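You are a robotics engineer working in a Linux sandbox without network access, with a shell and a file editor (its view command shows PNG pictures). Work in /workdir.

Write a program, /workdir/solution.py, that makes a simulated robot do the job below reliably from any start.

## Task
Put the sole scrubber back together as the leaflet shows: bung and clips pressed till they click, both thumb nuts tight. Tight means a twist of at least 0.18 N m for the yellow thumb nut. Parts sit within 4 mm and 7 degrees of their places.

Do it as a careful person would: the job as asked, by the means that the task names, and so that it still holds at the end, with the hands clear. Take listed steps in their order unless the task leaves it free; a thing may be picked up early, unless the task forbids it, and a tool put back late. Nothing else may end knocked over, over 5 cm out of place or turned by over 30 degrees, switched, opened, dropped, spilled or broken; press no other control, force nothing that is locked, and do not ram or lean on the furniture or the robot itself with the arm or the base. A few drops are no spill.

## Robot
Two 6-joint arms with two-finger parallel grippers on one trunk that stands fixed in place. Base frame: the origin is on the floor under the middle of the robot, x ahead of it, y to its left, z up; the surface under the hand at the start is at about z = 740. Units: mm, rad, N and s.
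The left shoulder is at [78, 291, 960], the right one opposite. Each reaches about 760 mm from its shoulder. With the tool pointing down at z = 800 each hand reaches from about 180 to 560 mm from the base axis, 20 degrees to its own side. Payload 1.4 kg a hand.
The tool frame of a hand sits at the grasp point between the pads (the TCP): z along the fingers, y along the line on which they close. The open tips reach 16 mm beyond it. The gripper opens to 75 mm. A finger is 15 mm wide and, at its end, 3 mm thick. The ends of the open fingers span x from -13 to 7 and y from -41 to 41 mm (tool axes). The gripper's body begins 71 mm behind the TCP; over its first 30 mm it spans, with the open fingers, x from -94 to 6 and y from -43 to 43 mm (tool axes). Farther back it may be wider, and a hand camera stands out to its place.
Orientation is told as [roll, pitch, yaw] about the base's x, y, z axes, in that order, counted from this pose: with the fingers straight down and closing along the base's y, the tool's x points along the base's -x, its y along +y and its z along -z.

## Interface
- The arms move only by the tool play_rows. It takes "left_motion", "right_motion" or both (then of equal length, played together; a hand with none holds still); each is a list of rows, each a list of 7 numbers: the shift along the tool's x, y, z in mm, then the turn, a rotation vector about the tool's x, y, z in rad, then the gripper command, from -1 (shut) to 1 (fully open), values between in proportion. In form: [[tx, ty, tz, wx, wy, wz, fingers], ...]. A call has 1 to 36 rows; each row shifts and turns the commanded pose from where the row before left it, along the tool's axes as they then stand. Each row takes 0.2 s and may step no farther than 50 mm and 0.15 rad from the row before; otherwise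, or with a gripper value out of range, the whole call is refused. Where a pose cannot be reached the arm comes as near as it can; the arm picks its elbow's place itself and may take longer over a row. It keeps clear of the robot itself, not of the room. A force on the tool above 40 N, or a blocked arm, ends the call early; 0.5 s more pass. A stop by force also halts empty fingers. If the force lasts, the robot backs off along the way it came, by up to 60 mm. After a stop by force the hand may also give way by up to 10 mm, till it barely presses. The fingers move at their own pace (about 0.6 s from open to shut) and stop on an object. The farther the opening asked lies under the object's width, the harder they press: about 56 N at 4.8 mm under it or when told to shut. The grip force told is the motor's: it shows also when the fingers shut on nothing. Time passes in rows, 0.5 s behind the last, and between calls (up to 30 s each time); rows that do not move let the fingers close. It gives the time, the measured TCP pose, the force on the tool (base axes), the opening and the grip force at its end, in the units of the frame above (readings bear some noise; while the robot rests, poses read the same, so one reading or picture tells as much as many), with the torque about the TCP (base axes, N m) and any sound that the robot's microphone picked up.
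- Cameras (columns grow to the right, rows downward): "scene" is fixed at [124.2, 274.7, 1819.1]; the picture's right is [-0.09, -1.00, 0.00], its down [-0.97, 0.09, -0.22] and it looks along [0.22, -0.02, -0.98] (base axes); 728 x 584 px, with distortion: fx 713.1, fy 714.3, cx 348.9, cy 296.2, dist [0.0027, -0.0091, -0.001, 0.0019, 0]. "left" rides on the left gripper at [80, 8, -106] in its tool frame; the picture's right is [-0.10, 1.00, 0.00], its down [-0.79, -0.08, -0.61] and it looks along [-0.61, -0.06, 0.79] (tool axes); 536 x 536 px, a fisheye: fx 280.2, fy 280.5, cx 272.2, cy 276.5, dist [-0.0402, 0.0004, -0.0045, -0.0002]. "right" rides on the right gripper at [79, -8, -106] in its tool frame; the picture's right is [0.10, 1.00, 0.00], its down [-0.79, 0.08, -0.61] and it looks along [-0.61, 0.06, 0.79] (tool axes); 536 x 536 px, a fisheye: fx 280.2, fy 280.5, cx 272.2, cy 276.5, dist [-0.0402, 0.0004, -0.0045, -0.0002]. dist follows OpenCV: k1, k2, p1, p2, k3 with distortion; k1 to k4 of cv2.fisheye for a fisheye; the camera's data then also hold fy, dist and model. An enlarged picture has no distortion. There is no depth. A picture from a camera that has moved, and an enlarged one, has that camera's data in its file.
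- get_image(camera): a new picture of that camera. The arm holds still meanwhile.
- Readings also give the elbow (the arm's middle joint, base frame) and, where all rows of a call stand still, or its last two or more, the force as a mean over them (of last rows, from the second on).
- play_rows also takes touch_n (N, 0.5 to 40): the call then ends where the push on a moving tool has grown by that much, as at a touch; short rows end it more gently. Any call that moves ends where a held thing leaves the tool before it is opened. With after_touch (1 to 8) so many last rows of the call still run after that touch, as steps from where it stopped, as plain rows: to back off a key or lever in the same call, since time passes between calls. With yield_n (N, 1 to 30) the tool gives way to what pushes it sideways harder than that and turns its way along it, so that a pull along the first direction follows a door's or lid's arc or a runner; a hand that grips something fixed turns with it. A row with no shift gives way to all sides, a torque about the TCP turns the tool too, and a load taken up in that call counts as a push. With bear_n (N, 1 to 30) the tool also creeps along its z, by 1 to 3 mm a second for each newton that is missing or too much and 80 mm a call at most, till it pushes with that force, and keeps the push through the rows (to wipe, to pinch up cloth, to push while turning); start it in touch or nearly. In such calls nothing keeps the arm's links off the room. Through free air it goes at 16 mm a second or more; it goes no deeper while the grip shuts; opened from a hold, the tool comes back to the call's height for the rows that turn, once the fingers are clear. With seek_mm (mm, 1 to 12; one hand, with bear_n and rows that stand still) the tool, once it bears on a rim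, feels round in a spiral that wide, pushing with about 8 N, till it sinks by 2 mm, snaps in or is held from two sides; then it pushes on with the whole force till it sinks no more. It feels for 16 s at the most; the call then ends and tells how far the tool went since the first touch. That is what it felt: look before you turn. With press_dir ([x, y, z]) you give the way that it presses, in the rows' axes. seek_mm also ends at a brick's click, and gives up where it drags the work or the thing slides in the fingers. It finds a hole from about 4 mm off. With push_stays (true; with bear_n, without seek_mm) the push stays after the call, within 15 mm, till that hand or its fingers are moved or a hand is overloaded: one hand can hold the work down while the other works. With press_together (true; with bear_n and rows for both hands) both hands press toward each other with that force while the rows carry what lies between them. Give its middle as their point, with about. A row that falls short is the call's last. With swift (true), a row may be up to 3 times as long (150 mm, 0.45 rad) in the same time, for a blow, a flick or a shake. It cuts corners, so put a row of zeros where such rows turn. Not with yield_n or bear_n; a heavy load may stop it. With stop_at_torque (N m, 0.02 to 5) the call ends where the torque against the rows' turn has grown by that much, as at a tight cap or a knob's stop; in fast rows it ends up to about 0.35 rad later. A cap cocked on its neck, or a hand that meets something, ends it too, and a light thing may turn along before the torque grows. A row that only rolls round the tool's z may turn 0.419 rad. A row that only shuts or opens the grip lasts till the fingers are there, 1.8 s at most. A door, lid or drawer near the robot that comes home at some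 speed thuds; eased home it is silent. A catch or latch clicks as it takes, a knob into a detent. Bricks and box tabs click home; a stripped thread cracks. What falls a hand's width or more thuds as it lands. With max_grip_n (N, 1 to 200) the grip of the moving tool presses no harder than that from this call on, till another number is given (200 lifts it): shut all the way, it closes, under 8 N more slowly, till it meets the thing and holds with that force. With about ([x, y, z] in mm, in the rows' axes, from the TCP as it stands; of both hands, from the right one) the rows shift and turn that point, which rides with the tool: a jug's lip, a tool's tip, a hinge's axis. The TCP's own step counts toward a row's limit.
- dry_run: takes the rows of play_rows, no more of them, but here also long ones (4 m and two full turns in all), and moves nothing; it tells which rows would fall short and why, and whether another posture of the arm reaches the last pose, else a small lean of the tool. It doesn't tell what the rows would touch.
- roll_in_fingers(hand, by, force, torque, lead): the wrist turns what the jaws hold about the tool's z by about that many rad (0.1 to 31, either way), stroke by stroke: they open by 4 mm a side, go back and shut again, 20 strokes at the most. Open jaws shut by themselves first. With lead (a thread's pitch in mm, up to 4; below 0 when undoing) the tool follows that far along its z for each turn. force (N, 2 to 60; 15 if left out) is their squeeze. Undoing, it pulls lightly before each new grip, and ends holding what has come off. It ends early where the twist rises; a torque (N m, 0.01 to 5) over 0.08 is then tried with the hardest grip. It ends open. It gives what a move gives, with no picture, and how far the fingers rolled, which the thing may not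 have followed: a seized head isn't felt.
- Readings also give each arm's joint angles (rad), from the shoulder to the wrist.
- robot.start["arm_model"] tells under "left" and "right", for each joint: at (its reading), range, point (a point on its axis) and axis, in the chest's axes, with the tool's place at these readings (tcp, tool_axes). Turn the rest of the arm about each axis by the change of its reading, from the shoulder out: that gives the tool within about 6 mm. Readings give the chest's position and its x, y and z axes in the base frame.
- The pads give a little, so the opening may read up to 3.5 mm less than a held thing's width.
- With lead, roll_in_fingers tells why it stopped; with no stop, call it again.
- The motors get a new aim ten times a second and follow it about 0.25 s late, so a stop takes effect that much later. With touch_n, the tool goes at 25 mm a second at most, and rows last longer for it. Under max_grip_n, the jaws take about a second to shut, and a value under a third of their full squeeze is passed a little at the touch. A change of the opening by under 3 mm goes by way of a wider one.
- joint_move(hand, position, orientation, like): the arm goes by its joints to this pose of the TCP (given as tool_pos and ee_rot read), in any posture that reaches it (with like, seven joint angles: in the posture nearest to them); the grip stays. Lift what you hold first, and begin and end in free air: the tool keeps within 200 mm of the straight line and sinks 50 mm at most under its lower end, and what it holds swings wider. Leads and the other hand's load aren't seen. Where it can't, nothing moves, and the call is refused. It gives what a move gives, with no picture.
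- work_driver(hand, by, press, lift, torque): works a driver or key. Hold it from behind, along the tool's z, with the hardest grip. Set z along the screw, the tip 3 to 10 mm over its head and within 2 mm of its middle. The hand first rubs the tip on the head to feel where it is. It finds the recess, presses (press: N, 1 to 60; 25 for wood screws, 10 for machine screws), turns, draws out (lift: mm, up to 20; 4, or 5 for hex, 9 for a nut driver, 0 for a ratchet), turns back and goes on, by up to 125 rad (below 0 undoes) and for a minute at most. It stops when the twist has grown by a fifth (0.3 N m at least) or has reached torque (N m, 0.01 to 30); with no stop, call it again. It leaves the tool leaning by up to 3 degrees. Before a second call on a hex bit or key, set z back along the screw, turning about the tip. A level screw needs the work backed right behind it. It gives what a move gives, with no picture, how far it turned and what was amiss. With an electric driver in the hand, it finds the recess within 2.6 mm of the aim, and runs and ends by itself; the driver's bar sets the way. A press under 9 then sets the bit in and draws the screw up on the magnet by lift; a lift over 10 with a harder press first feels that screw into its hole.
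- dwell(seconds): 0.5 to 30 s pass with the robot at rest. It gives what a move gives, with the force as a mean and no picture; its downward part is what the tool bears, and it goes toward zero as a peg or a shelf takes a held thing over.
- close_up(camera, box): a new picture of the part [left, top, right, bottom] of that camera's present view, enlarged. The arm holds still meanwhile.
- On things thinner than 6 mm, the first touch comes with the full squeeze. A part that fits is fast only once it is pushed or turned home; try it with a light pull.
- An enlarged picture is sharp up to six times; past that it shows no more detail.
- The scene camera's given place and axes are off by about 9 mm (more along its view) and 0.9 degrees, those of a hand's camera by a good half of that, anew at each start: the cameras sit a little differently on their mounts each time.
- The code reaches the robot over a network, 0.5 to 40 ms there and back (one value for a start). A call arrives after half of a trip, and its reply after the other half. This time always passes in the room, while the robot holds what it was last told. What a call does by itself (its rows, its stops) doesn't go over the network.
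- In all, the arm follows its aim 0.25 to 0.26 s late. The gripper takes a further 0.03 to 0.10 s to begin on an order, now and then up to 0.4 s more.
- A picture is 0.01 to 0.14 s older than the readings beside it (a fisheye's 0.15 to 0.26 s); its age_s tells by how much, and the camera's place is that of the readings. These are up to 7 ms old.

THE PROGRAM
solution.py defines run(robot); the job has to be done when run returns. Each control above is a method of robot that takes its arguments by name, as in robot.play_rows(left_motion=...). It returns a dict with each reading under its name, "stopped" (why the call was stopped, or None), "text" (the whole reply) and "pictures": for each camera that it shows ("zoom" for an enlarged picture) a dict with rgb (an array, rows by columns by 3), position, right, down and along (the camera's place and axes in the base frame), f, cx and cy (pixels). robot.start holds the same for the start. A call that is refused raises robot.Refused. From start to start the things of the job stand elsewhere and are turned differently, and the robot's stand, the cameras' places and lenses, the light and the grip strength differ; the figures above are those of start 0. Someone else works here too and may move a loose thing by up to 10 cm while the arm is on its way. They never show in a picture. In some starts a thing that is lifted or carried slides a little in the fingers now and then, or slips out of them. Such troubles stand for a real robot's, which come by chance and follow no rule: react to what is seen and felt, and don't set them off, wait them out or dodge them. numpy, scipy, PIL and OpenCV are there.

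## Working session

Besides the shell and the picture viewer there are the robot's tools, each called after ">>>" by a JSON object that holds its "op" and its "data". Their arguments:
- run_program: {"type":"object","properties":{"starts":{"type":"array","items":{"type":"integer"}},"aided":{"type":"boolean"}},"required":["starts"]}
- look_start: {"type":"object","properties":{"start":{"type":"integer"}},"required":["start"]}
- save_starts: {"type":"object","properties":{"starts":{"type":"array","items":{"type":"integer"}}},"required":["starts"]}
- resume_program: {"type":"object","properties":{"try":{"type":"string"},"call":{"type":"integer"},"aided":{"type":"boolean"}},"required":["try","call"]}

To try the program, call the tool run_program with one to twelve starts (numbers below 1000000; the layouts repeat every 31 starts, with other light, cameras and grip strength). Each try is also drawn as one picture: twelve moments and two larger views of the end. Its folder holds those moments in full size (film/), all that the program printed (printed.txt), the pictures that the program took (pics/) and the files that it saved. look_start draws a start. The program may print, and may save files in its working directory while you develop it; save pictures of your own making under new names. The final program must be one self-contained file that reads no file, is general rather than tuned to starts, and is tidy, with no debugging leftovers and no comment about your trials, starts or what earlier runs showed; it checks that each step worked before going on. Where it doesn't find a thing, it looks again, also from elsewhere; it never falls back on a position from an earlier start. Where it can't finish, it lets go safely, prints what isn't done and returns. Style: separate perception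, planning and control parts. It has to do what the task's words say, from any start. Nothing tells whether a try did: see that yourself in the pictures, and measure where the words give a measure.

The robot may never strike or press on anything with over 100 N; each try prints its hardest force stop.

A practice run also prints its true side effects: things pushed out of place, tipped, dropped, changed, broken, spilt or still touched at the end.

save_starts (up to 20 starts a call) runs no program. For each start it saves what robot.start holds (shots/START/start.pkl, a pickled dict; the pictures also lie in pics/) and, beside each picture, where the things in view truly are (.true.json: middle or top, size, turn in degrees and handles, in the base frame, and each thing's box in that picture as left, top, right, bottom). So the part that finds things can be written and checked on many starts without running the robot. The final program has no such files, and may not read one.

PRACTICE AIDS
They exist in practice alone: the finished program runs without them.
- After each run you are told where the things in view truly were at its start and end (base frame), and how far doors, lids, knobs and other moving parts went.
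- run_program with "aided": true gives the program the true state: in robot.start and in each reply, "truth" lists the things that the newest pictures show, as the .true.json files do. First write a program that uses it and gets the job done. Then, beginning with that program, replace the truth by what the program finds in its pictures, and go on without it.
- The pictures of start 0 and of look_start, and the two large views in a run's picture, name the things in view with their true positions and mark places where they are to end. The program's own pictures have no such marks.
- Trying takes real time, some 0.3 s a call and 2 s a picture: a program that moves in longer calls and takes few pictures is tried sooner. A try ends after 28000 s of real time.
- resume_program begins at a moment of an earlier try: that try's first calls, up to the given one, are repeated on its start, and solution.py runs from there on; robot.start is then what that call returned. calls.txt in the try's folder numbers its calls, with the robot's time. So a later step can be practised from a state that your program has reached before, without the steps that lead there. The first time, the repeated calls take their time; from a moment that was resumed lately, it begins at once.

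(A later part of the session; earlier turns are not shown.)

```bash
cd /workdir && cat src/f_models.py src/c_solids.py src/b_arm.py
```

```text
# =============================================================================
# What the things look like
#
# The work frame lies in the middle of the scrubber's top face, with x toward the soap ring and y toward the studs.
# A part's frame lies in the middle of its underside, the roller's in the middle of its axle.
# =============================================================================


@dataclass(frozen=True)
class Colour:
    """A hue in degrees with its width and usual chroma.

    Without a hue it is darkness below the brightness `strength`, with chroma counting `width` times as brightness.
    """
    hue: float
    width: float
    strength: float


RED, ORANGE, YELLOW = Colour(3, 10, 0.75), Colour(21, 7, 0.85), Colour(45, 7, 0.85)
GREEN, TEAL, BLUE = Colour(155, 12, 0.3), Colour(186, 18, 0.38), Colour(223, 14, 0.25)
WOOD = Colour(33, 7, 0.5)
DARK, BLACK, DULL = Colour(None, 0, 0.75), Colour(None, 1.5, 0.75), Colour(None, 0, 1.6)
ANY = math.nan

TABLE = -72.0
TABLE_HEIGHT = 740.0
BOARD_TOP = TABLE + 9
WELL_Y = -39.0
STUDS = ((-85.0, 50.25), (85.0, 50.25))
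STUD_TOP = 72.0
THREAD_LENGTH = 7.0
RING = (113.05, -51.55)
BUTTON = (-113.05, -54.65)
WIDE_OPEN = 75.0

# A finger from tip to root: tool z, x of its back edge, and its inner and outer face's distance from the pad.
FINGER = ((16, -6, 0, 2.5), (0, -20, 0.6, 4.8), (-13, -32, 1, 7.7), (-32, -55, 4, 15), (-45, -80, 5.4, 20.7))
ROLL_AXIS = vec(-44, 0, 0)
PAD = vec(0, 0, 9)


@functools.lru_cache(maxsize=None)
def finger_solids(opening):
    return [Solid([(x, side * (opening / 2 + y), z) for z, back, *faces in pair for x in (7, back) for y in faces], 1, 1)
            for side in (-1, 1) for pair in zip(FINGER, FINGER[1:])]


@functools.lru_cache(maxsize=None)
def palm_solids(opening):
    carriers = [block((-98, 9), (side * (opening / 2 - 1), side * (opening / 2 + 29)), (-58, -45)) for side in (-1, 1)]
    return carriers + [block((-97, 9), (-47, 47), (-86, -56)), drum(29, (-200, -86), centre=ROLL_AXIS[:2])]


def gripper_solids(opening):
    return finger_solids(round(opening)) + palm_solids(round(opening))


CAMERA_SOLIDS = [block((72, 103), (-23, 23), (-136, -104)), block((-15, 75), (-12, 12), (-135, -95))]
ROLL_MOTOR = block((-141, -70), (-30, 30), (-205, -135))
TRUNK = [block((-75, 152), (-428, 428), (800, 852))] + [drum(48, (852, 1010), centre=(60, y)) for y in (-300, 300)]


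def housing(*shades):
    return [block((-137.6, -56), (-87.8, 87.8), (-60, -0.55), *shades),
            block((56, 137.6), (-87.8, 87.8), (-60, -0.55), *shades),
            block((-56, 56), (-87.8, -77.75), (-60, -0.55), *shades),
            block((-56, 56), (0.4, 87.8), (-60, -0.55), *shades)]


SCRUBBER = Shape(TEAL, [
    *housing(1, 0.55),
    block((-138.6, 138.6), (-88.8, 88.8), (TABLE, -60), 0, 0),
    block((-56, 56), (-77.75, 0.4), (-60, -26)),
    *(block((-39.7, 39.7), (y - 2.05, y + 2.05), (0, 1.7), 0, 0) for y in 17.05 + 16 * np.arange(4)),
    drum(8.7, (0, 4.1), 0, 0, centre=BUTTON),
    drum(21.2, (0, 20.2), 0, 0, centre=RING),
    drum(17.2, (19.2, 20.5), centre=RING),
    *(drum(13.1, (0, 4), 0, ANY, centre=stud) for stud in STUDS),
    *(drum(6, (0, 76), centre=stud) for stud in STUDS),
    *(block((side * 58, side * 82), (-51, -25), (0, 22)) for side in (-1, 1))])

SCRUBBER_BODY = [
    *housing(),
    block((-139, 139), (-89, 89), (TABLE, -52)),
    block((-160, 160), (-13, 13), (TABLE, TABLE + 7)),
    block((-40, 40), (15, 67), (0, 2)),
    drum(12, (0, 7), centre=BUTTON),
    drum(21.2, (0, 20.2), centre=RING),
    *(drum(13.1, (0, 4), centre=stud) for stud in STUDS),
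    *(drum(4.75, (0, STUD_TOP), centre=stud) for stud in STUDS),
    *(block((side * x[0], side * x[1]), (WELL_Y - y, WELL_Y + y), z) for side in (-1, 1)
      for x, y, z in (((50, 56), 39, (-52, -35)), ((60, 72), 10, (0, 18)), ((76, 79), 11.5, (0, 15))))]

# The leaflet's frame lies under the middle of its lower edge. Each drawing: middle, half size and darkness.
SHEET = Pose(turn((math.radians(69), 0, 0)), (0, 3, 8))
DRAWINGS = ((-152, 221, 40, 26, 1), (-51, 216, 49, 27, 0.6), (50, 216, 46, 27, 0.6), (151, 214, 36, 24, 0.7),
            (-151, 127, 36, 24, 0.6), (-50, 124, 32, 21, 0.6), (50, 124, 32, 21, 0.6), (151, 126, 36, 23, 0.6),
            (-100, 47, 43, 28, 1), (102, 45, 53, 33, 1), (-80, 278, 118, 9, 0.6))
LEAFLET_BODY = Solid([(x, y, z) for x in (-214, 214) for y, z in ((-2, 0), (106, 290), (147, 290), (147, 0))])

# The scrubber is screwed to its table, which stands against a wall with a rail.
TABLE_TOP = (-520, 432), (-222, 280)
WALL = [block((-1500, 1500), (280, 500), (TABLE, 1200)), block((-1500, 1500), (195, 280), (260, 340))]

ON_SIDE = turn((0, math.pi / 2, 0))
ON_BACK = turn((math.pi / 2, 0, 0))
ON_HEAD = turn((math.pi, 0, 0))
ROUND = [turn_z(angle) for angle in np.arange(24) * math.pi / 12]
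TWO_WAYS = [np.eye(3), turn_z(math.pi)]


@dataclass(eq=False)
class Hold:
    """A way to grip a part: the tool's yaw on it, its width there, and the face that the pads can take.

    The face is a span across and a span of height. The fingertips go down to `tips`; without that, the hold is only
    good for fetching the part.
    """
    yaw: float
    width: float
    across: tuple
    height: tuple
    tips: float = None
    cost: float = 0.0


@dataclass(eq=False)
class Kind:
    """A sort of thing: its looks and body, the turns that leave it alike, the ways it can rest, and its seats.

    It first meets the scrubber at `entry` above a seat, finds its opening if it is off by less than `play` along x
    and y, and may be pressed on with growing `forces` once it is lower than `inside`.
    """
    name: str
    shape: Shape
    body: list
    alike: list
    rests: list
    holds: tuple = ()
    seats: tuple = ()
    entry: float = 0.0
    inside: float = 0.0
    play: tuple = (1.0, 1.0)
    forces: tuple = (10,)
    clicks: bool = False

    def __post_init__(self):
        self.corners = np.vstack([solid.corners for solid in self.body])
        self.skin = np.vstack([solid.skin(6) for solid in self.body])
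        self.middle = (self.corners.min(axis=0) + self.corners.max(axis=0)) / 2
        self.telling = vec(1, 1, 0) if self.alike is ROUND else vec(0, 1, 1) if len(self.alike) > 2 else np.ones(3)

    def resting(self, R, x, y, level):
        """Its pose when turned by R, with its middle over x, y and its lowest point on a level."""
        middle = R @ self.middle
        return Pose(R, (x - middle[0], y - middle[1], level - (self.corners @ R[2]).min()))

    def gap(self, pose, other):
        """Distance and angle between two near poses, leaving out any spin that doesn't show."""
        angles = rotvec_of(pose.R.T @ other.R) * self.telling
        return np.linalg.norm(pose(self.middle) - other(self.middle)), np.linalg.norm(angles)


def bung():
    solids = [drum(11, (6.8, 20.8), 1, 0.6), drum(11, (20.8, 22), 1, 0.7, top_radius=9.7), drum(6.5, (0, 6.8), 0.6, 0.6)]
    return Kind("drain bung", Shape(RED, solids, True), solids, ROUND, [np.eye(3), ON_SIDE, ON_HEAD],
                holds=(Hold(0, 22, (0, 0), (8, 21), 11),), seats=(upright(0, WELL_Y, -59),), entry=7, inside=12, play=(1, 1), forces=(26, 32), clicks=True)


def sieve():
    solids = [block((-55, 55), (-38, 38), (0, 2)), block((-3, 3), (-15, 15), (2, 16))]
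    dots = grid([-5, -4, -3, -2, -1, 1, 2, 3, 4, 5], range(-3, 4), [0]) * 9.17 + (0, 0, 2)
    return Kind("sieve", Dots(DULL, solids, dots, 2.3), solids, TWO_WAYS, [np.eye(3)],
                holds=(Hold(math.pi / 2, 6, (-11, 11), (3, 15), 5),), seats=(upright(0, WELL_Y, -35),), entry=35, inside=29, play=(2.5, 2.5))


def roller():
    bristles = Solid(np.vstack([shaft(23.6, (-46, 46)).corners, shaft(21, (-50, 50)).corners]), 1, 1, fuzz=1.0)
    solids = [bristles, shaft(14, (-51, 51), 1, 1), shaft(4, (-74, -51), 0, 0), shaft(4, (51, 74), 0, 0)]
    alike = [flip @ turn((angle, 0, 0)) for flip in TWO_WAYS for angle in np.arange(24) * math.pi / 12]
    return Kind("roller brush", Shape(BLUE, solids, True), [shaft(23, (-50.5, 50.5)), shaft(4, (-74.5, 74.5))], alike, [np.eye(3)],
                holds=(Hold(0, 47, (-40, 40), (0, 0), -8), Hold(0, 8, (54, 70), (0, 0), cost=0.5)), seats=(upright(0, WELL_Y, 8),), entry=14, inside=8, play=(1.5, 1.8))


def clip():
    bridge = (-8.6, 8.6), (-14, 14), (18.4, 27.1)
    legs = [block((-8.5, 8.5), (side * 10.15, side * 13.9), (0, 19.6), 0.8, 0.8) for side in (-1, 1)]
    return Kind("axle clip", Shape(ORANGE, [rounded(*bridge, 1.25, 1, 0.8), *legs], True), [block(*bridge), *legs], TWO_WAYS,
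                [np.eye(3), ON_SIDE, ON_BACK, ON_HEAD],
                holds=(Hold(0, 28, (-4, 4), (3, 25), 11), Hold(math.pi / 2, 17, (-7, 7), (19, 26), 17.5, 0.3)),
                seats=(upright(-66, WELL_Y, 0), upright(66, WELL_Y, 0)), entry=18, inside=11, play=(3, 0.9), forces=(12, 24, 32), clicks=True)


def brush():
    bristles = Solid(np.vstack([drum(27.8, (7, 48)).corners, drum(25, (3, 52)).corners]), 1, 1, fuzz=1.0)
    solids = [drum(16, (50, 55), 0, 0.5), drum(5.25, (54.5, 55.05), 0.6, 0.6), bristles]
    return Kind("side brush", Shape(BLACK, solids, edge_colour=DULL), [drum(28, (3, 52)), drum(16, (0, 55))], ROUND,
                [np.eye(3), ON_SIDE],
                holds=(Hold(0, 55, (0, 0), (12, 45), 28), Hold(0, 55, (0, 0), (12, 45), 14, 0.1)), seats=tuple(upright(*stud, 4) for stud in STUDS),
                entry=68, inside=61, play=(1.2, 1.2))


def nut():
    solids = [drum(15, (5, 16), 1, 0.6), drum(4.3, (15.5, 16.05), 0.25, 0.25), drum(9, (0, 5), 0.6, 0.6)]
    return Kind("thumb nut", Shape(YELLOW, solids, True), solids, ROUND, [np.eye(3), ON_SIDE, ON_HEAD],
                holds=(Hold(0, 30, (0, 0), (6, 15), 4.5),), seats=tuple(upright(*stud, 66) for stud in STUDS), entry=6, inside=3.5, play=(0.8, 0.8))


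def bottle():
    solids = [drum(17, (0, 3.6), 0.7, 0.7), drum(17.1, (3.6, 57.2), 0.3, 0.3), drum(17, (57.2, 59), 1, 1),
              drum(17, (59, 70.2), 1, 1, top_radius=11.3), drum(11.3, (70.2, 85), 0.3, 0.3)]
    return Kind("soap bottle", Shape(GREEN, solids, True), [drum(17, (0, 62)), drum(11.3, (62, 85))], ROUND,
                [np.eye(3), ON_SIDE], holds=(Hold(0, 34, (0, 0), (15, 56), 38), Hold(0, 22.5, (0, 0), (71, 84), 70, 0.3)), seats=(upright(*RING, 0),),
                entry=20, inside=14, play=(1, 1))


STEPS = BUNG, SIEVE, ROLLER, CLIP, BRUSH, NUT, BOTTLE = bung(), sieve(), roller(), clip(), brush(), nut(), bottle()


class Solid:
    """A convex body whose outline is ragged by `fuzz` mm.

    `top` and `side` tell how strongly its faces show the colour looked for (nan: unknown).
    """

    def __init__(self, corners, top=math.nan, side=math.nan, fuzz=0.0):
        self.corners = np.asarray(corners, float)
        self.top, self.side, self.fuzz = top, side, fuzz
        hull = ConvexHull(self.corners)
        self.planes = hull.equations[np.unique(hull.equations.round(4), axis=0, return_index=True)[1]]
        self.middle = (self.corners.min(0) + self.corners.max(0)) / 2
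        self.radius = np.linalg.norm(self.corners - self.middle, axis=1).max()
        face, slot = np.nonzero(hull.neighbors > np.arange(len(hull.neighbors))[:, None])
        sides = np.stack([hull.equations[face, :3], hull.equations[hull.neighbors[face, slot], :3]], 1)
        ends = np.stack([hull.simplices[face, (slot + 1) % 3], hull.simplices[face, (slot + 2) % 3]], 1)
        bent = np.sum(sides[:, 0] * sides[:, 1], axis=1) < 0.9999
        self.ends, self.sides = self.corners[ends[bent]], sides[bent]
        self.triangles = self.corners[hull.simplices]

    def placed(self, pose):
        return Solid(pose(self.corners), self.top, self.side, self.fuzz)

    def skin(self, spacing):
        """Points all over the surface, corners first."""
        count = math.ceil(4 * self.radius / spacing)
        shares = grid(range(count + 1), range(count + 1)) / count
        shares = np.column_stack([shares, 1 - shares.sum(axis=1)])
        points = np.vstack([self.corners, (shares[shares[:, 2] > -1e-9] @ self.triangles).reshape(-1, 3)])
        return points[np.unique(np.round(points / spacing), axis=0, return_index=True)[1]]

    def depth(self, points):
        """Roughly the distance of points from the body, below zero inside it."""
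        return (points @ self.planes[:, :3].T + self.planes[:, 3]).max(axis=-1)

    def hit(self, eye, rays, swell=0.0):
        """How far each ray goes before it enters the body (inf if never), and whether through the top."""
        reach, on_top = np.full(len(rays), np.inf), np.zeros(len(rays), bool)
        to_middle = self.middle - eye
        near = np.nonzero(to_middle @ to_middle - (rays @ to_middle) ** 2 < (self.radius + 2 * swell) ** 2)[0]
        slope = rays[near] @ self.planes[:, :3].T + 1e-12
        at = -(self.planes[:, :3] @ eye + self.planes[:, 3] - swell) / slope
        entries = np.where(slope < 0, at, -np.inf)
        first = entries.max(axis=1)
        struck = (first > 0) & (first <= np.where(slope > 0, at, np.inf).min(axis=1))
        reach[near[struck]] = first[struck]
        on_top[near] = self.planes[entries.argmax(axis=1), 2] > 0.6
        return reach, on_top

    def outline(self, eye, spacing):
        """Points, directions and lengths of the pieces of crease and silhouette that face the eye."""
        facing = np.einsum("ekj,ej->ek", self.sides, eye - self.ends[:, 0]) > 0
        crease = np.sum(self.sides[:, 0] * self.sides[:, 1], axis=1) < 0.85
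        ends = self.ends[(facing[:, 0] != facing[:, 1]) | (crease & facing[:, 0])]
        span = ends[:, 1] - ends[:, 0]
        length = np.linalg.norm(span, axis=1)
        counts = np.maximum(np.round(length / spacing).astype(int), 1)
        edge = np.repeat(np.arange(len(ends)), counts)
        share = (np.arange(len(edge)) - np.repeat(np.cumsum(counts) - counts, counts) + 0.5) / counts[edge]
        return ends[edge, 0] + share[:, None] * span[edge], unit(span[edge]), (length / counts)[edge]


def block(x, y, z, *shades):
    return Solid([(a, b, c) for a in x for b in y for c in z], *shades)


def rounded(x, y, z, radius, *shades):
    insets = radius * np.vstack([1 - np.eye(3), 0.29 + 0.71 * np.eye(3)])
    return Solid(np.vstack([block(*np.add((x, y, z), np.outer(inset, (1, -1)))).corners for inset in insets]), *shades)


def ring_points(radius, z, centre=(0.0, 0.0), count=24):
    angles = np.arange(count) * 2 * math.pi / count
    radius = radius * 2 / (1 + math.cos(math.pi / count))
    return np.stack([centre[0] + radius * np.cos(angles), centre[1] + radius * np.sin(angles), np.full(count, z)], 1)


def drum(radius, z, *shades, centre=(0.0, 0.0), top_radius=None):
    return Solid(np.vstack([ring_points(radius, z[0], centre), ring_points(top_radius or radius, z[1], centre)]), *shades)


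def shaft(radius, x, *shades):
    return Solid(np.vstack([ring_points(radius, x[0]), ring_points(radius, x[1])])[:, ::-1], *shades)


def cast(solids, eye, rays, swell=0.0):
    """Distance to the first solid along each ray, and that face's shade (0 where there is none)."""
    reach, shade = np.full(len(rays), np.inf), np.zeros(len(rays))
    for solid in solids:
        at, on_top = solid.hit(eye, rays, swell)
        nearer = at < reach
        reach[nearer] = at[nearer]
        shade[nearer] = np.where(on_top[nearer], solid.top, solid.side)
    return reach, shade


# The robot keeps some balls round its open hand (middle, radius) off its own body (boxes with a margin).
HAND_BALLS = np.array([(x, side * y, z, radius) for side in (-1, 1) for x, y, z, radius in (
    (-2, 34, 9, 21), (-6, 38, -14, 26), (-3, 50, -53, 25), (-44, 41, -45, 30), (-82, 47, -60, 29), (-8, 25, -75, 26),
    (89, 9, -121, 24), (55, 3, -120, 21), (-46, 0, -121, 43), (-43, 0, -190, 43), (-44, 0, -240, 40))], float)
OWN_BODY = (((-75, -424, 798), (151, 424, 854), 0), ((-45, 0, 850), (-45, 0, 1400), 75),
            *(((62, y, 850), (62, y, 967), 50) for y in (-300, 300)))


class Kinematics:
    """Closed-form kinematics of one arm, built from the robot's own arm model."""

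    JOINTS = [0, 1, 3, 4, 5, 6]

    def __init__(self, start, hand):
        model = start["arm_model"][hand]
        chest = Pose(np.array(start["chest axes"], float).T, start["chest position"])
        self.at = np.array(model["at"])[self.JOINTS]
        self.limits = np.array(model["range"])[self.JOINTS]
        self.points = chest(np.array(model["point"])[self.JOINTS])
        self.axes = unit(np.array(model["axis"])[self.JOINTS] @ chest.R.T)
        u, _, vt = np.linalg.svd(chest.R @ np.array(model["tool_axes"]).T)
        self.tool = Pose(u @ vt, chest(model["tcp"]))
        self.foot = self.points[0]
        self.roll_sense = np.sign(self.axes[5] @ self.tool.R[:, 2])
        self.normal = self.axes[1]
        self.radial = np.cross(self.normal, UP)
        self.cross = self.points[4] + self.axes[4] * ((self.points[5] - self.points[4]) @ self.axes[4])
        self.shoulder, elbow, wrist, cross = (self._flat(p - self.foot) for p in (*self.points[1:4], self.cross))
        self.upper, self.fore, self.palm = elbow - self.shoulder, wrist - elbow, cross - wrist

    def _flat(self, v):
        return v @ UP + 1j * (v @ self.radial)

    def tool_at(self, q):
        R, p = np.eye(3), np.zeros(3)
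        for point, axis, angle in zip(self.points, self.axes, q - self.at):
            step = turn(axis * angle)
            R, p = R @ step, p + R @ (point - step @ point)
        return Pose(R, p) @ self.tool

    def solve(self, R, p):
        """Joint angles for stacks of tool poses, and how many mm of reach are left at each."""
        change = R @ self.tool.R.T
        cross = p + change @ (self.cross - self.tool.p) - self.foot
        swing = wrap(np.arctan2(cross[:, 1], cross[:, 0]) - math.atan2(self.radial[1], self.radial[0]))
        change = Rotation.from_rotvec(-swing[:, None] * UP).as_matrix() @ change
        yaw_axis, roll_axis = self.axes[4], self.axes[5]
        roll_now = change @ roll_axis
        side = np.cross(yaw_axis, roll_axis) @ self.normal
        lean = math.atan2(roll_axis @ self.normal, abs(side))
        yaw = (np.arcsin(np.clip(roll_now @ self.normal, -1, 1)) - lean) * np.sign(side)
        yawed = Rotation.from_rotvec(yaw[:, None] * yaw_axis).as_matrix()
        pitch = np.angle(self._flat(roll_now) / self._flat(yawed @ roll_axis))
        pitched = Rotation.from_rotvec(pitch[:, None] * self.normal).as_matrix()
        roll = Rotation.from_matrix(np.swapaxes(pitched @ yawed, 1, 2) @ change).as_rotvec() @ roll_axis
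        wrist = cross[:, 2] + 1j * np.hypot(cross[:, 0], cross[:, 1]) - self.palm * np.exp(1j * pitch) - self.shoulder
        a, b, span = abs(self.upper), abs(self.fore), np.abs(wrist)
        bend = np.arccos(np.clip((span ** 2 - a * a - b * b) / (2 * a * b), -1, 1))
        lift = wrap(np.angle(wrist) - np.angle(a + b * np.exp(1j * bend)) - np.angle(self.upper))
        elbow = bend - np.angle(self.fore / self.upper)
        q = self.at + np.stack([swing * self.axes[0, 2], lift, elbow, pitch - lift - elbow, yaw, roll], -1)
        return wrap(q), a + b - span

    def room(self, q):
        """For a stack of joint angles, how far the hand is from the body and the joints from their stops (3 mm a degree)."""
        balls = self.tool(HAND_BALLS[:, :3])
        for point, axis, angles in list(zip(self.points, self.axes, (q - self.at).T))[::-1]:
            balls = (balls - point) @ Rotation.from_rotvec(-angles[:, None] * axis).as_matrix() + point
        gaps = [np.linalg.norm(balls - np.clip(balls, low, high), axis=-1) - margin for low, high, margin in OWN_BODY]
        stops = np.degrees(np.minimum(q - self.limits[:, 0], self.limits[:, 1] - q)) * 3
        return np.minimum((np.min(gaps, axis=0) - HAND_BALLS[:, 3]).min(axis=1) - 3, stops.min(axis=1))

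    def joints_of(self, pose):
        return self.solve(pose.R[None], pose.p[None])[0][0]
```

```bash
cd /workdir && cat src/e_track.py; cat t74.py t75.py t76.py
```

```text
# =============================================================================
# Perception: fitting shapes to pictures
# =============================================================================


def white_of(rgb):
    """The colour that plain light grey has in a picture."""
    pixels = rgb[::4, ::4].reshape(-1, 3).astype(np.float32)
    high = pixels.max(axis=1)
    grey = (high - pixels.min(axis=1) < 0.22 * high) & (high > np.percentile(high, 55)) & (high < 250)
    return np.median(pixels[grey], axis=0) if grey.sum() > 50 else np.full(3, 150, np.float32)


def sample(image, pixels):
    flat = np.asarray(pixels, np.float32).reshape(-1, 2)
    values = ndimage.map_coordinates(image, flat[:, ::-1].T, order=1, mode="nearest")
    return values.reshape(np.shape(pixels)[:-1])


class Shot:
    """A placed view with the screens, as (solids, pose) pairs, that may hide things in it."""

    CELL = 4

    def __init__(self, view, white, screens=()):
        self.view, self.white, self.screens = view, white, list(screens)
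        self.images, self.depth = {}, None

    @property
    def eye(self):
        return self.view.pose.p

    def behind(self, screens):
        """The same picture with further screens."""
        other = Shot(self.view, self.white, self.screens + list(screens))
        other.images = self.images
        return other

    def image(self, colour, blur=0.0, evened=False):
        """How strongly each pixel shows a colour, 1 being its usual strength; `evened` makes shadows count less."""
        if "tones" not in self.images:
            hue, saturation, value = cv2.split(cv2.cvtColor(self.view.rgb / self.white, cv2.COLOR_RGB2HSV))
            self.images["tones"] = hue, saturation * value, (self.view.rgb / self.white).mean(axis=2)
        if (colour, blur, evened) not in self.images:
            hue, chroma, brightness = self.images["tones"]
            if blur:
                image = cv2.GaussianBlur(np.clip(self.image(colour), 0, 1), (0, 0), blur)
            elif evened:
                image = 1.7 * self.image(colour) / (self.image(colour) + 0.7)
            elif colour.hue is None:
                image = np.clip(1 - (brightness + colour.width * chroma) / colour.strength, 0, 1)
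            else:
                apart = np.abs(hue - colour.hue)
                image = np.clip(3 - 2 * np.minimum(apart, 360 - apart) / colour.width, 0, 1) * chroma / colour.strength
            self.images[colour, blur, evened] = image.astype(np.float32)
        return self.images[colour, blur, evened]

    def channels(self):
        """Red, green and blue, evened so that steps in the shadow count as well."""
        if "channels" not in self.images:
            self.images["channels"] = cv2.split(np.log(self.view.rgb / self.white + np.float32(0.35)))
        return self.images["channels"]

    def headings(self, colour):
        """At each pixel, the squared normal of the edge there as a complex number; small away from a colour's edges."""
        if ("headings", colour) not in self.images:
            slopes = np.array([[ndimage.gaussian_filter(channel, 1.2, order) for order in ((0, 1), (1, 0))]
                               for channel in self.channels()])
            slopes = slopes[:, 0] + 1j * slopes[:, 1]
            heading, energy = (ndimage.gaussian_filter(image.sum(axis=0), 1.2) for image in (slopes ** 2, np.abs(slopes) ** 2))
            beside = np.clip(ndimage.maximum_filter(self.image(colour, 1), 9) / 0.25, 0.2, 1)
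            self.images["headings", colour] = beside * heading / (energy + 0.015 ** 2)
        return self.images["headings", colour]

    def scale(self, point):
        """Pixels per millimetre at a point."""
        pixels = self.view.project(point + np.vstack([np.zeros(3), self.view.pose.R.T[:2]]))
        return np.linalg.norm(pixels[1:] - pixels[0], axis=1).mean()

    def reach(self, rays, swell):
        reach = np.full(len(rays), np.inf)
        for solids, pose in self.screens:
            reach = np.minimum(reach, cast(solids, pose.inv()(self.eye), rays @ pose.R, swell)[0])
        return reach

    def hides(self, points, swell=1.5):
        return self.reach(unit(points - self.eye), swell) < np.linalg.norm(points - self.eye, axis=1) - swell

    def look_up(self, image, points):
        """An image's values at many points, and which of them are in sight."""
        if self.depth is None:
            columns, rows = (np.arange(0, size, self.CELL) + self.CELL / 2 for size in self.view.size)
            rays = self.view.rays_of(grid(columns, rows)) @ self.view.pose.R.T
            self.depth = self.reach(rays, 1.0).reshape(len(columns), len(rows))
        local = self.view.pose.inv()(points)
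        pixels = self.view.pixels_of(local)
        seen = self.view.inside(pixels) & (local[..., 2] > 0)
        column, row = np.moveaxis(np.round(pixels * seen[..., None]).astype(int), -1, 0)
        seen &= np.linalg.norm(local, axis=-1) < self.depth[column // self.CELL, row // self.CELL] + 8
        return image[row, column], seen

    def flattened(self, image, plane, half, step):
        """An image laid onto the x-y plane of a pose, with where it is in sight and the points that it stands for."""
        ticks = both_ways(half, step)
        points = plane(grid(ticks, ticks, [0])).reshape(len(ticks), len(ticks), 3)
        values, seen = self.look_up(image, points)
        return values * seen, seen, points


class Matches:
    """Points of a shape, each tied along a direction in the picture to the pixel where it was found."""

    def __init__(self, view, points, found, normals, weights, expected, ragged=False):
        self.view, self.points, self.found, self.normals = view, points, found, normals
        self.weights, self.expected, self.ragged = weights, expected, ragged

    def misfit(self, pose, swell=0.0):
        """How far each point is off, if ragged outlines seem wider than the shape's by `swell`."""
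        return np.sum((self.view.project(pose(self.points)) - self.found) * self.normals, axis=1) - swell * self.ragged


class Shape:
    """Solids that show one colour, whose edges may be clearer in another.

    If they are `glossy`, either of two faces can be the brighter one, and a face may mirror another colour.
    """

    def __init__(self, colour, solids, glossy=False, edge_colour=None):
        self.colour, self.solids, self.glossy, self.edge_colour = colour, solids, glossy, edge_colour or colour
        corners = np.vstack([solid.corners for solid in solids])
        self.low, self.high = corners.min(axis=0), corners.max(axis=0)
        self.middle, self.size = (self.low + self.high) / 2, (self.high - self.low).max()
        self.ragged = any(solid.fuzz for solid in solids)

    def stain(self, shot):
        """An image in which the shape makes a bright patch."""
        return shot.image(self.colour, 1)

    def probes(self, eye, count):
        """Points on and round the shape, as seen from an eye, with the shade expected at each."""
        rim = 0.2 * np.median(self.high - self.low)
        aims = np.random.default_rng(0).uniform(self.low - rim, self.high + rim, (count, 3))
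        rays = unit(aims - eye)
        reach, shade = cast(self.solids, eye, rays)
        nearest = min(np.linalg.norm(self.middle - eye) - 0.3 * self.size, reach.min())
        points = eye + rays * np.where(np.isfinite(reach), reach, nearest)[:, None]
        return points[np.isfinite(shade)], shade[np.isfinite(shade)]

    def nearby(self, shot, poses, reach):
        """The likeliest of some poses, when each may shift by up to `reach` mm along the camera's three axes."""
        pace = self.size / 40 if self.ragged else 2.5 / shot.scale(poses[0].p)
        axes = np.vstack([shot.view.pose.R.T[:2], unit(poses[0](self.middle) - shot.eye)])
        shifts = grid(*map(both_ways, reach, (pace, pace, 3.5))) @ axes
        if self.ragged:
            return search([shot], self, poses, shifts, 800)[0]
        best = poses[0], -1.0
        for pose in poses:
            points, _, _, normals, _, length, *_ = (values[::2] for values in self.edges(shot, pose))
            pixels = shot.view.project(pose(points) + shifts[:, None]).round().astype(int)
            column, row = np.moveaxis(np.clip(pixels, 0, np.subtract(shot.view.size, 1)), -1, 0)
            scores = (shot.headings(self.colour)[row, column] @ (length * (normals @ (1, -1j)) ** 2)).real / (length.sum() + 20)
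            if scores.max() > best[1]:
                best = pose.shifted(shifts[scores.argmax()]), scores.max()
        return best[0]

    def edges(self, shot, pose):
        """The pieces of edge in sight.

        Gives their points, pixels, tangents, normals toward the stronger shade, steps in shade, lengths and
        raggedness in pixels, and whether the step may also go the other way.
        """
        view = shot.view
        eye, scale = pose.inv()(shot.eye), shot.scale(pose(self.middle))
        outlines = [solid.outline(eye, np.clip(5 / scale, 0.8, 5)) for solid in self.solids]
        points, along, length = (np.concatenate(column) for column in zip(*outlines))
        grain = np.repeat([max(solid.fuzz * scale, 1) for solid in self.solids], [len(piece[0]) for piece in outlines])
        across = unit(np.cross(unit(points - eye), along) + 1e-9)
        reach, shade = cast(self.solids, eye, unit(np.vstack([points + 0.25 * across, points - 0.25 * across]) - eye))
        step = np.nan_to_num(np.subtract(*shade.reshape(2, -1)))
        either_way = self.glossy & (shade.reshape(2, -1).min(axis=0) > 0.5)
        pixels = view.project(pose(points))
        keep = reach.reshape(2, -1).max(axis=0) > np.linalg.norm(points - eye, axis=1) - 1.5
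        keep &= (np.abs(step) > 0.25) & view.inside(pixels, 3)
        keep[keep] = ~shot.hides(pose(points[keep]))
        tangents = view.project(pose(points + along)) - pixels
        stretch = np.linalg.norm(tangents, axis=1) + 1e-9
        tangents /= stretch[:, None]
        normals = tangents[:, ::-1] * (1, -1)
        normals *= np.sign(np.sum((view.project(pose(points + across)) - pixels) * normals, axis=1) * step)[:, None]
        return [values[keep] for values in (points, pixels, tangents, normals, np.abs(step), length * stretch, grain, either_way)]

    def match(self, shot, pose, radius):
        """Ties each piece of visible edge to the nearest fitting step in the picture."""
        points, pixels, tangents, normals, step, length, grain, either_way = self.edges(shot, pose)
        by_any_colour = self.glossy and radius < 5 and not self.ragged
        images = shot.channels() if by_any_colour else [shot.image(self.edge_colour, evened=self.glossy)]
        along, across = tangents * grain[:, None], normals * grain[:, None]
        offsets, slopes = nearest_steps(images, pixels, along, across, radius, either_way | by_any_colour)
        expected = step * np.minimum(length / 4, 1.0) / np.sqrt(grain)
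        weights = expected * np.clip(slopes / (0.12 * step) - 0.25, 0, 1)
        found = pixels + offsets[:, None] * across
        return Matches(shot.view, points, found, normals / grain[:, None], weights, expected, grain > 1)


class Dots(Shape):
    """A plate with dark dots on its top face."""

    def __init__(self, colour, solids, dots, radius):
        super().__init__(colour, solids)
        self.dots, self.radius = dots, radius
        self.window = grid(both_ways(2 * radius, 0.5), both_ways(2 * radius, 0.5), [0])
        self.window = self.window[np.linalg.norm(self.window, axis=1) < 1.8 * radius]

    def stain(self, shot):
        specks = cv2.morphologyEx(shot.image(self.colour), cv2.MORPH_TOPHAT, np.ones((6, 6), np.uint8))
        return np.clip(specks / 0.04 - 1, 0, 2) * (shot.image(self.colour, 3) < 0.6)

    def nearby(self, shot, poses, reach):
        found = [self.search(shot, pose, 0.6 * self.size + max(reach), both_ways(0.04, 0.04), 1.0) for pose in poses]
        return max(found, key=score_of)[0]

    def match(self, shot, pose, radius):
        """Ties each visible dot to the middle of the dark spot beside it."""
        view, image = shot.view, shot.image(self.colour)
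        dots = self.dots[view.inside(view.project(pose(self.dots)), 8)]
        dots = dots[~shot.hides(pose(dots), self.radius + 1)]
        spots, off_middle = dots.copy(), np.linalg.norm(self.window, axis=1) / self.radius
        for _ in range(3):
            dark = sample(image, view.project(pose(spots[:, None] + self.window)))
            plate = np.median(dark[:, off_middle > 1.3], axis=1)
            contrast = np.percentile(dark, 88, axis=1) - plate
            mass = np.clip((dark - plate[:, None]) / (contrast[:, None] + 1e-3) - 0.3, 0, 0.4) + 1e-6
            spots += mass @ self.window / mass.sum(axis=1, keepdims=True)
        roundness = mass[:, off_middle < 0.8].mean(axis=1) - mass[:, off_middle > 1.3].mean(axis=1)
        weights = np.clip(contrast / 0.06 - 0.5, 0, 1) * np.clip(roundness / 0.1 - 2, 0, 1)
        return Matches(view, np.repeat(dots, 2, axis=0), np.repeat(view.project(pose(spots)), 2, axis=0),
                       np.tile(np.eye(2), (len(dots), 1)), np.repeat(2 * weights, 2), np.full(2 * len(dots), 2.0))

    def search(self, shot, plane, half, yaws, step):
        """The best match of the dots on the plane of a pose, among turns about its z, and its likeness."""
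        level = self.dots[0, 2]
        dark, seen, points = shot.flattened(shot.image(self.colour), plane @ upright(0, 0, level), half, step)
        dark = cv2.GaussianBlur(dark.astype(np.float32), (0, 0), 1.0 / step)
        disc = cv2.getStructuringElement(cv2.MORPH_ELLIPSE, (2 * round(1.7 * self.radius / step) + 1,) * 2)
        spots = np.minimum(cv2.morphologyEx(dark, cv2.MORPH_TOPHAT, disc), 0.2) * cv2.erode(seen.astype(np.uint8), disc)
        reach = round(0.55 * self.size / step)
        rough = np.random.default_rng(0).normal(0, 0.02, spots.shape).astype(np.float32)
        best = plane, -1.0
        for yaw in yaws:
            stamp = np.zeros((2 * reach + 1,) * 2, np.float32)
            for x, y, _ in self.dots @ turn_z(yaw).T / step + reach:
                cv2.circle(stamp, (round(16 * y), round(16 * x)), round(16 * self.radius / step), 1.0, -1, shift=4)
            _, score, _, (column, row) = cv2.minMaxLoc(cv2.matchTemplate(spots + rough, stamp, cv2.TM_CCOEFF_NORMED))
            if score > best[1]:
                best = Pose(plane.R @ turn_z(yaw), points[row + reach, column + reach]) @ upright(0, 0, -level), score
        return best


def nearest_steps(images, pixels, tangents, normals, radius, either_way):
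    """How far along each normal some images rise (or, `either_way`, change) most steeply nearby, and how steeply."""
    offsets = both_ways(radius + 2, 0.5)
    lines = pixels[:, None] + offsets[:, None] * normals[:, None]
    profiles = [sum(sample(image, lines + k * tangents[:, None]) for k in both_ways(1.4, 0.7)) / 5 for image in images]
    slopes = ndimage.gaussian_filter1d(profiles, 1.6, axis=2, order=1, mode="nearest") * 2
    slope = np.where(either_way[:, None], np.linalg.norm(slopes, axis=0), slopes[0])
    peaks = np.zeros_like(slope)
    peaks[:, 1:-1] = slope[:, 1:-1] * ((slope[:, 1:-1] >= slope[:, :-2]) & (slope[:, 1:-1] > slope[:, 2:]))
    best = np.clip(np.argmax(peaks * np.exp(-0.5 * (offsets / (0.8 * radius)) ** 2), axis=1), 1, len(offsets) - 2)
    rows = np.arange(len(best))
    before, peak, after = (slope[rows, best + k] for k in (-1, 0, 1))
    shift = np.clip(0.5 * (before - after) / np.minimum(before - 2 * peak + after, -1e-9), -1, 1)
    return offsets[best] + 0.5 * shift, peaks[rows, best]


@dataclass
class Fit:
    """A pose, the share of the shape's edges that were found there, their amount, and the pose's covariance."""
    pose: Pose
    share: float
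    amount: float
    covariance: np.ndarray


def spread_of(angles, lengths, axes=np.eye(3)):
    """The covariance of a pose that may be off by so much about and along some axes."""
    both = np.kron(np.eye(2), axes)
    return both @ np.diag(np.square([*np.broadcast_to(angles, 3), *np.broadcast_to(lengths, 3)])) @ both.T


def fit_shape(shot, shape, guess, spread, radii, start=None):
    """Refines a shape's pose; `spread` is the guess's covariance in the shape's axes, `radii` are in pixels."""
    trust = block_diag(np.linalg.inv(spread), 2.0)
    change = np.append((guess.inv() @ (start or guess)).twist, 0.0)
    steps = np.diag([1e-4] * 3 + [1e-2] * 4)

    def misfit(change):
        return matches.misfit(guess.nudged(change[:6]), change[6])

    for radius in radii:
        matches = shape.match(shot, guess.nudged(change[:6]), radius)
        if matches.weights.sum() < 3:
            return Fit(guess.nudged(change[:6]), 0.0, 0.0, spread)
        error = misfit(change)
        slopes = np.stack([(misfit(change + step) - error) / step.max() for step in steps], 1)
        move = np.zeros(7)
        for scale in np.geomspace(radius / 2, max(radius / 8, 0.45), 5):
            firm = matches.weights / (1 + ((error + slopes @ move) / scale) ** 2) ** 2 / (3 * scale) ** 2
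            sure = (slopes.T * firm) @ slopes + trust
            move = -np.linalg.solve(sure, (slopes.T * firm) @ error + trust @ change)
        change = change + move
    amount = matches.weights[np.abs(misfit(change)) < max(1.2, radii[-1] / 2.5)].sum()
    DEV["swell"] = change[6]  #DEV
    return Fit(guess.nudged(change[:6]), amount / matches.expected.sum(), amount, np.linalg.inv(sure)[:6, :6])


def likeness(shot, shape, points, shade):
    """Correlation of the picture with the expected shades for stacks of probes, less where they are hidden."""
    blur = np.clip(round(0.02 * shape.size * shot.scale(points.reshape(-1, 3).mean(axis=0))), 1, 3)
    values, seen = shot.look_up(shot.image(shape.colour, blur), points)
    share = seen / (seen.sum(axis=-1, keepdims=True) + 1e-6)
    values = values - np.sum(share * values, axis=-1, keepdims=True)
    shade = shade - np.sum(share * shade, axis=-1, keepdims=True)
    scatter = (np.sum(share * values ** 2, axis=-1) + 0.006) * (np.sum(share * shade ** 2, axis=-1) + 0.003)
    return np.sum(share * values * shade, axis=-1) / np.sqrt(scatter) * np.minimum(seen.mean(axis=-1) / 0.6, 1) ** 0.5


def score_of(found):
    return found[1]


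def search(shots, shape, poses, shifts, count=300):
    """The most likely among some poses, each moved by some shifts, and its likeness."""
    best = poses[0], -1.0
    for pose in poses:
        scores = np.zeros(len(shifts))
        for shot in shots:
            points, shade = shape.probes(pose.inv()(shot.eye), count)
            scores += likeness(shot, shape, pose(points) + shifts[:, None], shade) / len(shots)
        if scores.max() > best[1]:
            best = pose.shifted(shifts[scores.argmax()]), scores.max()
    return best


def level_shifts(reach, step):
    return grid(both_ways(reach, step), both_ways(reach, step), [0])


def search_round_eye(shot, shape, guess, reach):
    """The most likely among turns of a guess round the camera, by up to `reach` rad, and its likeness."""
    points, shade = shape.probes(guess.inv()(shot.eye), 900)
    spokes, best = guess(points) - shot.eye, np.zeros(3)
    for ticks in (both_ways(reach, reach / 4), both_ways(reach / 6, reach / 12)):
        turns = best + grid(ticks, ticks, ticks)
        turned = spokes @ np.swapaxes(Rotation.from_rotvec(turns).as_matrix(), 1, 2)
        scores = likeness(shot, shape, shot.eye + turned, shade)
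        best = turns[scores.argmax()]
    return guess.turned(best, shot.eye), scores.max()
"""All rest hypotheses on the saved close-ups of loose parts."""
from dev import *
import time
DEV['robot']=None
def shots(pattern):
    for f in sorted(glob.glob(pattern)):
        shot,more=restore(f); shot.view.rgb=cv2.imdecode(shot.view.rgb,1); yield f,shot,more
if __name__=='__main__':
  out=[]
  for n,(f,shot,m) in enumerate(shots('runs/0[12][09]_*/ck/*_shot_rest.pkl')):
    if n%2!=int(sys.argv[1]): continue
    kind=m['kind']
    if len(kind.rests)==1: continue
    low=m['guess'](kind.corners)[:,2].min(); level=low
    t0=time.time(); row=[]
    for rest in kind.rests:
        pose,score=match_rest(shot,kind,rest,m['fit'](kind.middle),level,8)
        fit=fit_resting(shot,kind,pose)
        like=search([shot],kind.shape,[fit.pose],np.zeros((1,3)),1500)[1]
        row.append((score,fit.share,fit.amount,like,math.degrees(kind.gap(pose,fit.pose)[1]),fit.pose(kind.corners)[:,2].min()-level))
    out.append((f,kind.name,round(math.degrees(m['fit'].lean)),row,time.time()-t0))
  pickle.dump(out,open(f'tmp/rests{sys.argv[1]}.pkl','wb'))
import pickle,numpy as np
D=sorted(pickle.load(open('tmp/rests0.pkl','rb'))+pickle.load(open('tmp/rests1.pkl','rb')))
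print(len(D),np.mean([d[4] for d in D]))
for f,name,lean,row,_ in D:
    r=np.array(row); merit=r[:,2]*(2-1/np.maximum(r[:,1],.01))
    best=[int(r[:,k].argmax()) for k in (1,2,3)]+[int(merit.argmax())]
    if lean>20 or any(best): print(f[5:8],f[14:17],f.split('/')[-1][:4],name.split()[-1],lean,best,' | '.join('%.2f %3d %.2f %d° %+.0f'%(x[1],x[2],x[3],x[4],x[5]) for x in r))
from t74 import *
def overlay(shot,shape,pose):
    im=shot.view.rgb.copy(); e=shape.match(shot,pose,3.5)
    for p,w,x,rr in zip(shot.view.project(pose(e.points)),e.weights,e.expected,e.misfit(pose)): _dot(im,p,(0,255,0) if w>.3*x and abs(rr)<1.4 else (255,0,0))
    P=shot.view.project(pose(shape.middle)); h=int(shot.scale(pose.p)*shape.size*0.95); x,y=P.astype(int)
    return cv2.resize(im[max(y-h,0):y+h,max(x-h,0):x+h],(400,400))
if __name__=='__main__':
  ims=[]
  for pat,rests in (('020_start150/ck/427',(0,2)),('020_start144/ck/168',(0,)),('019_start101/ck/249',(0,)),('020_start130/ck/353',(0,)),('020_start135/ck/109',(2,)),('020_start135/ck/767',(0,2)),('020_start130/ck/043',(2,))):
    for f,shot,m in shots('runs/'+pat+'_shot_rest.pkl'):
        kind=m['kind']; level=m['guess'](kind.corners)[:,2].min()
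        for r in rests:
            fit=fit_resting(shot,kind,match_rest(shot,kind,kind.rests[r],m['fit'](kind.middle),level,8)[0]); ims.append(overlay(shot,kind.shape,fit.pose))
  montage(ims,3,'tmp/m.jpg',330)
```

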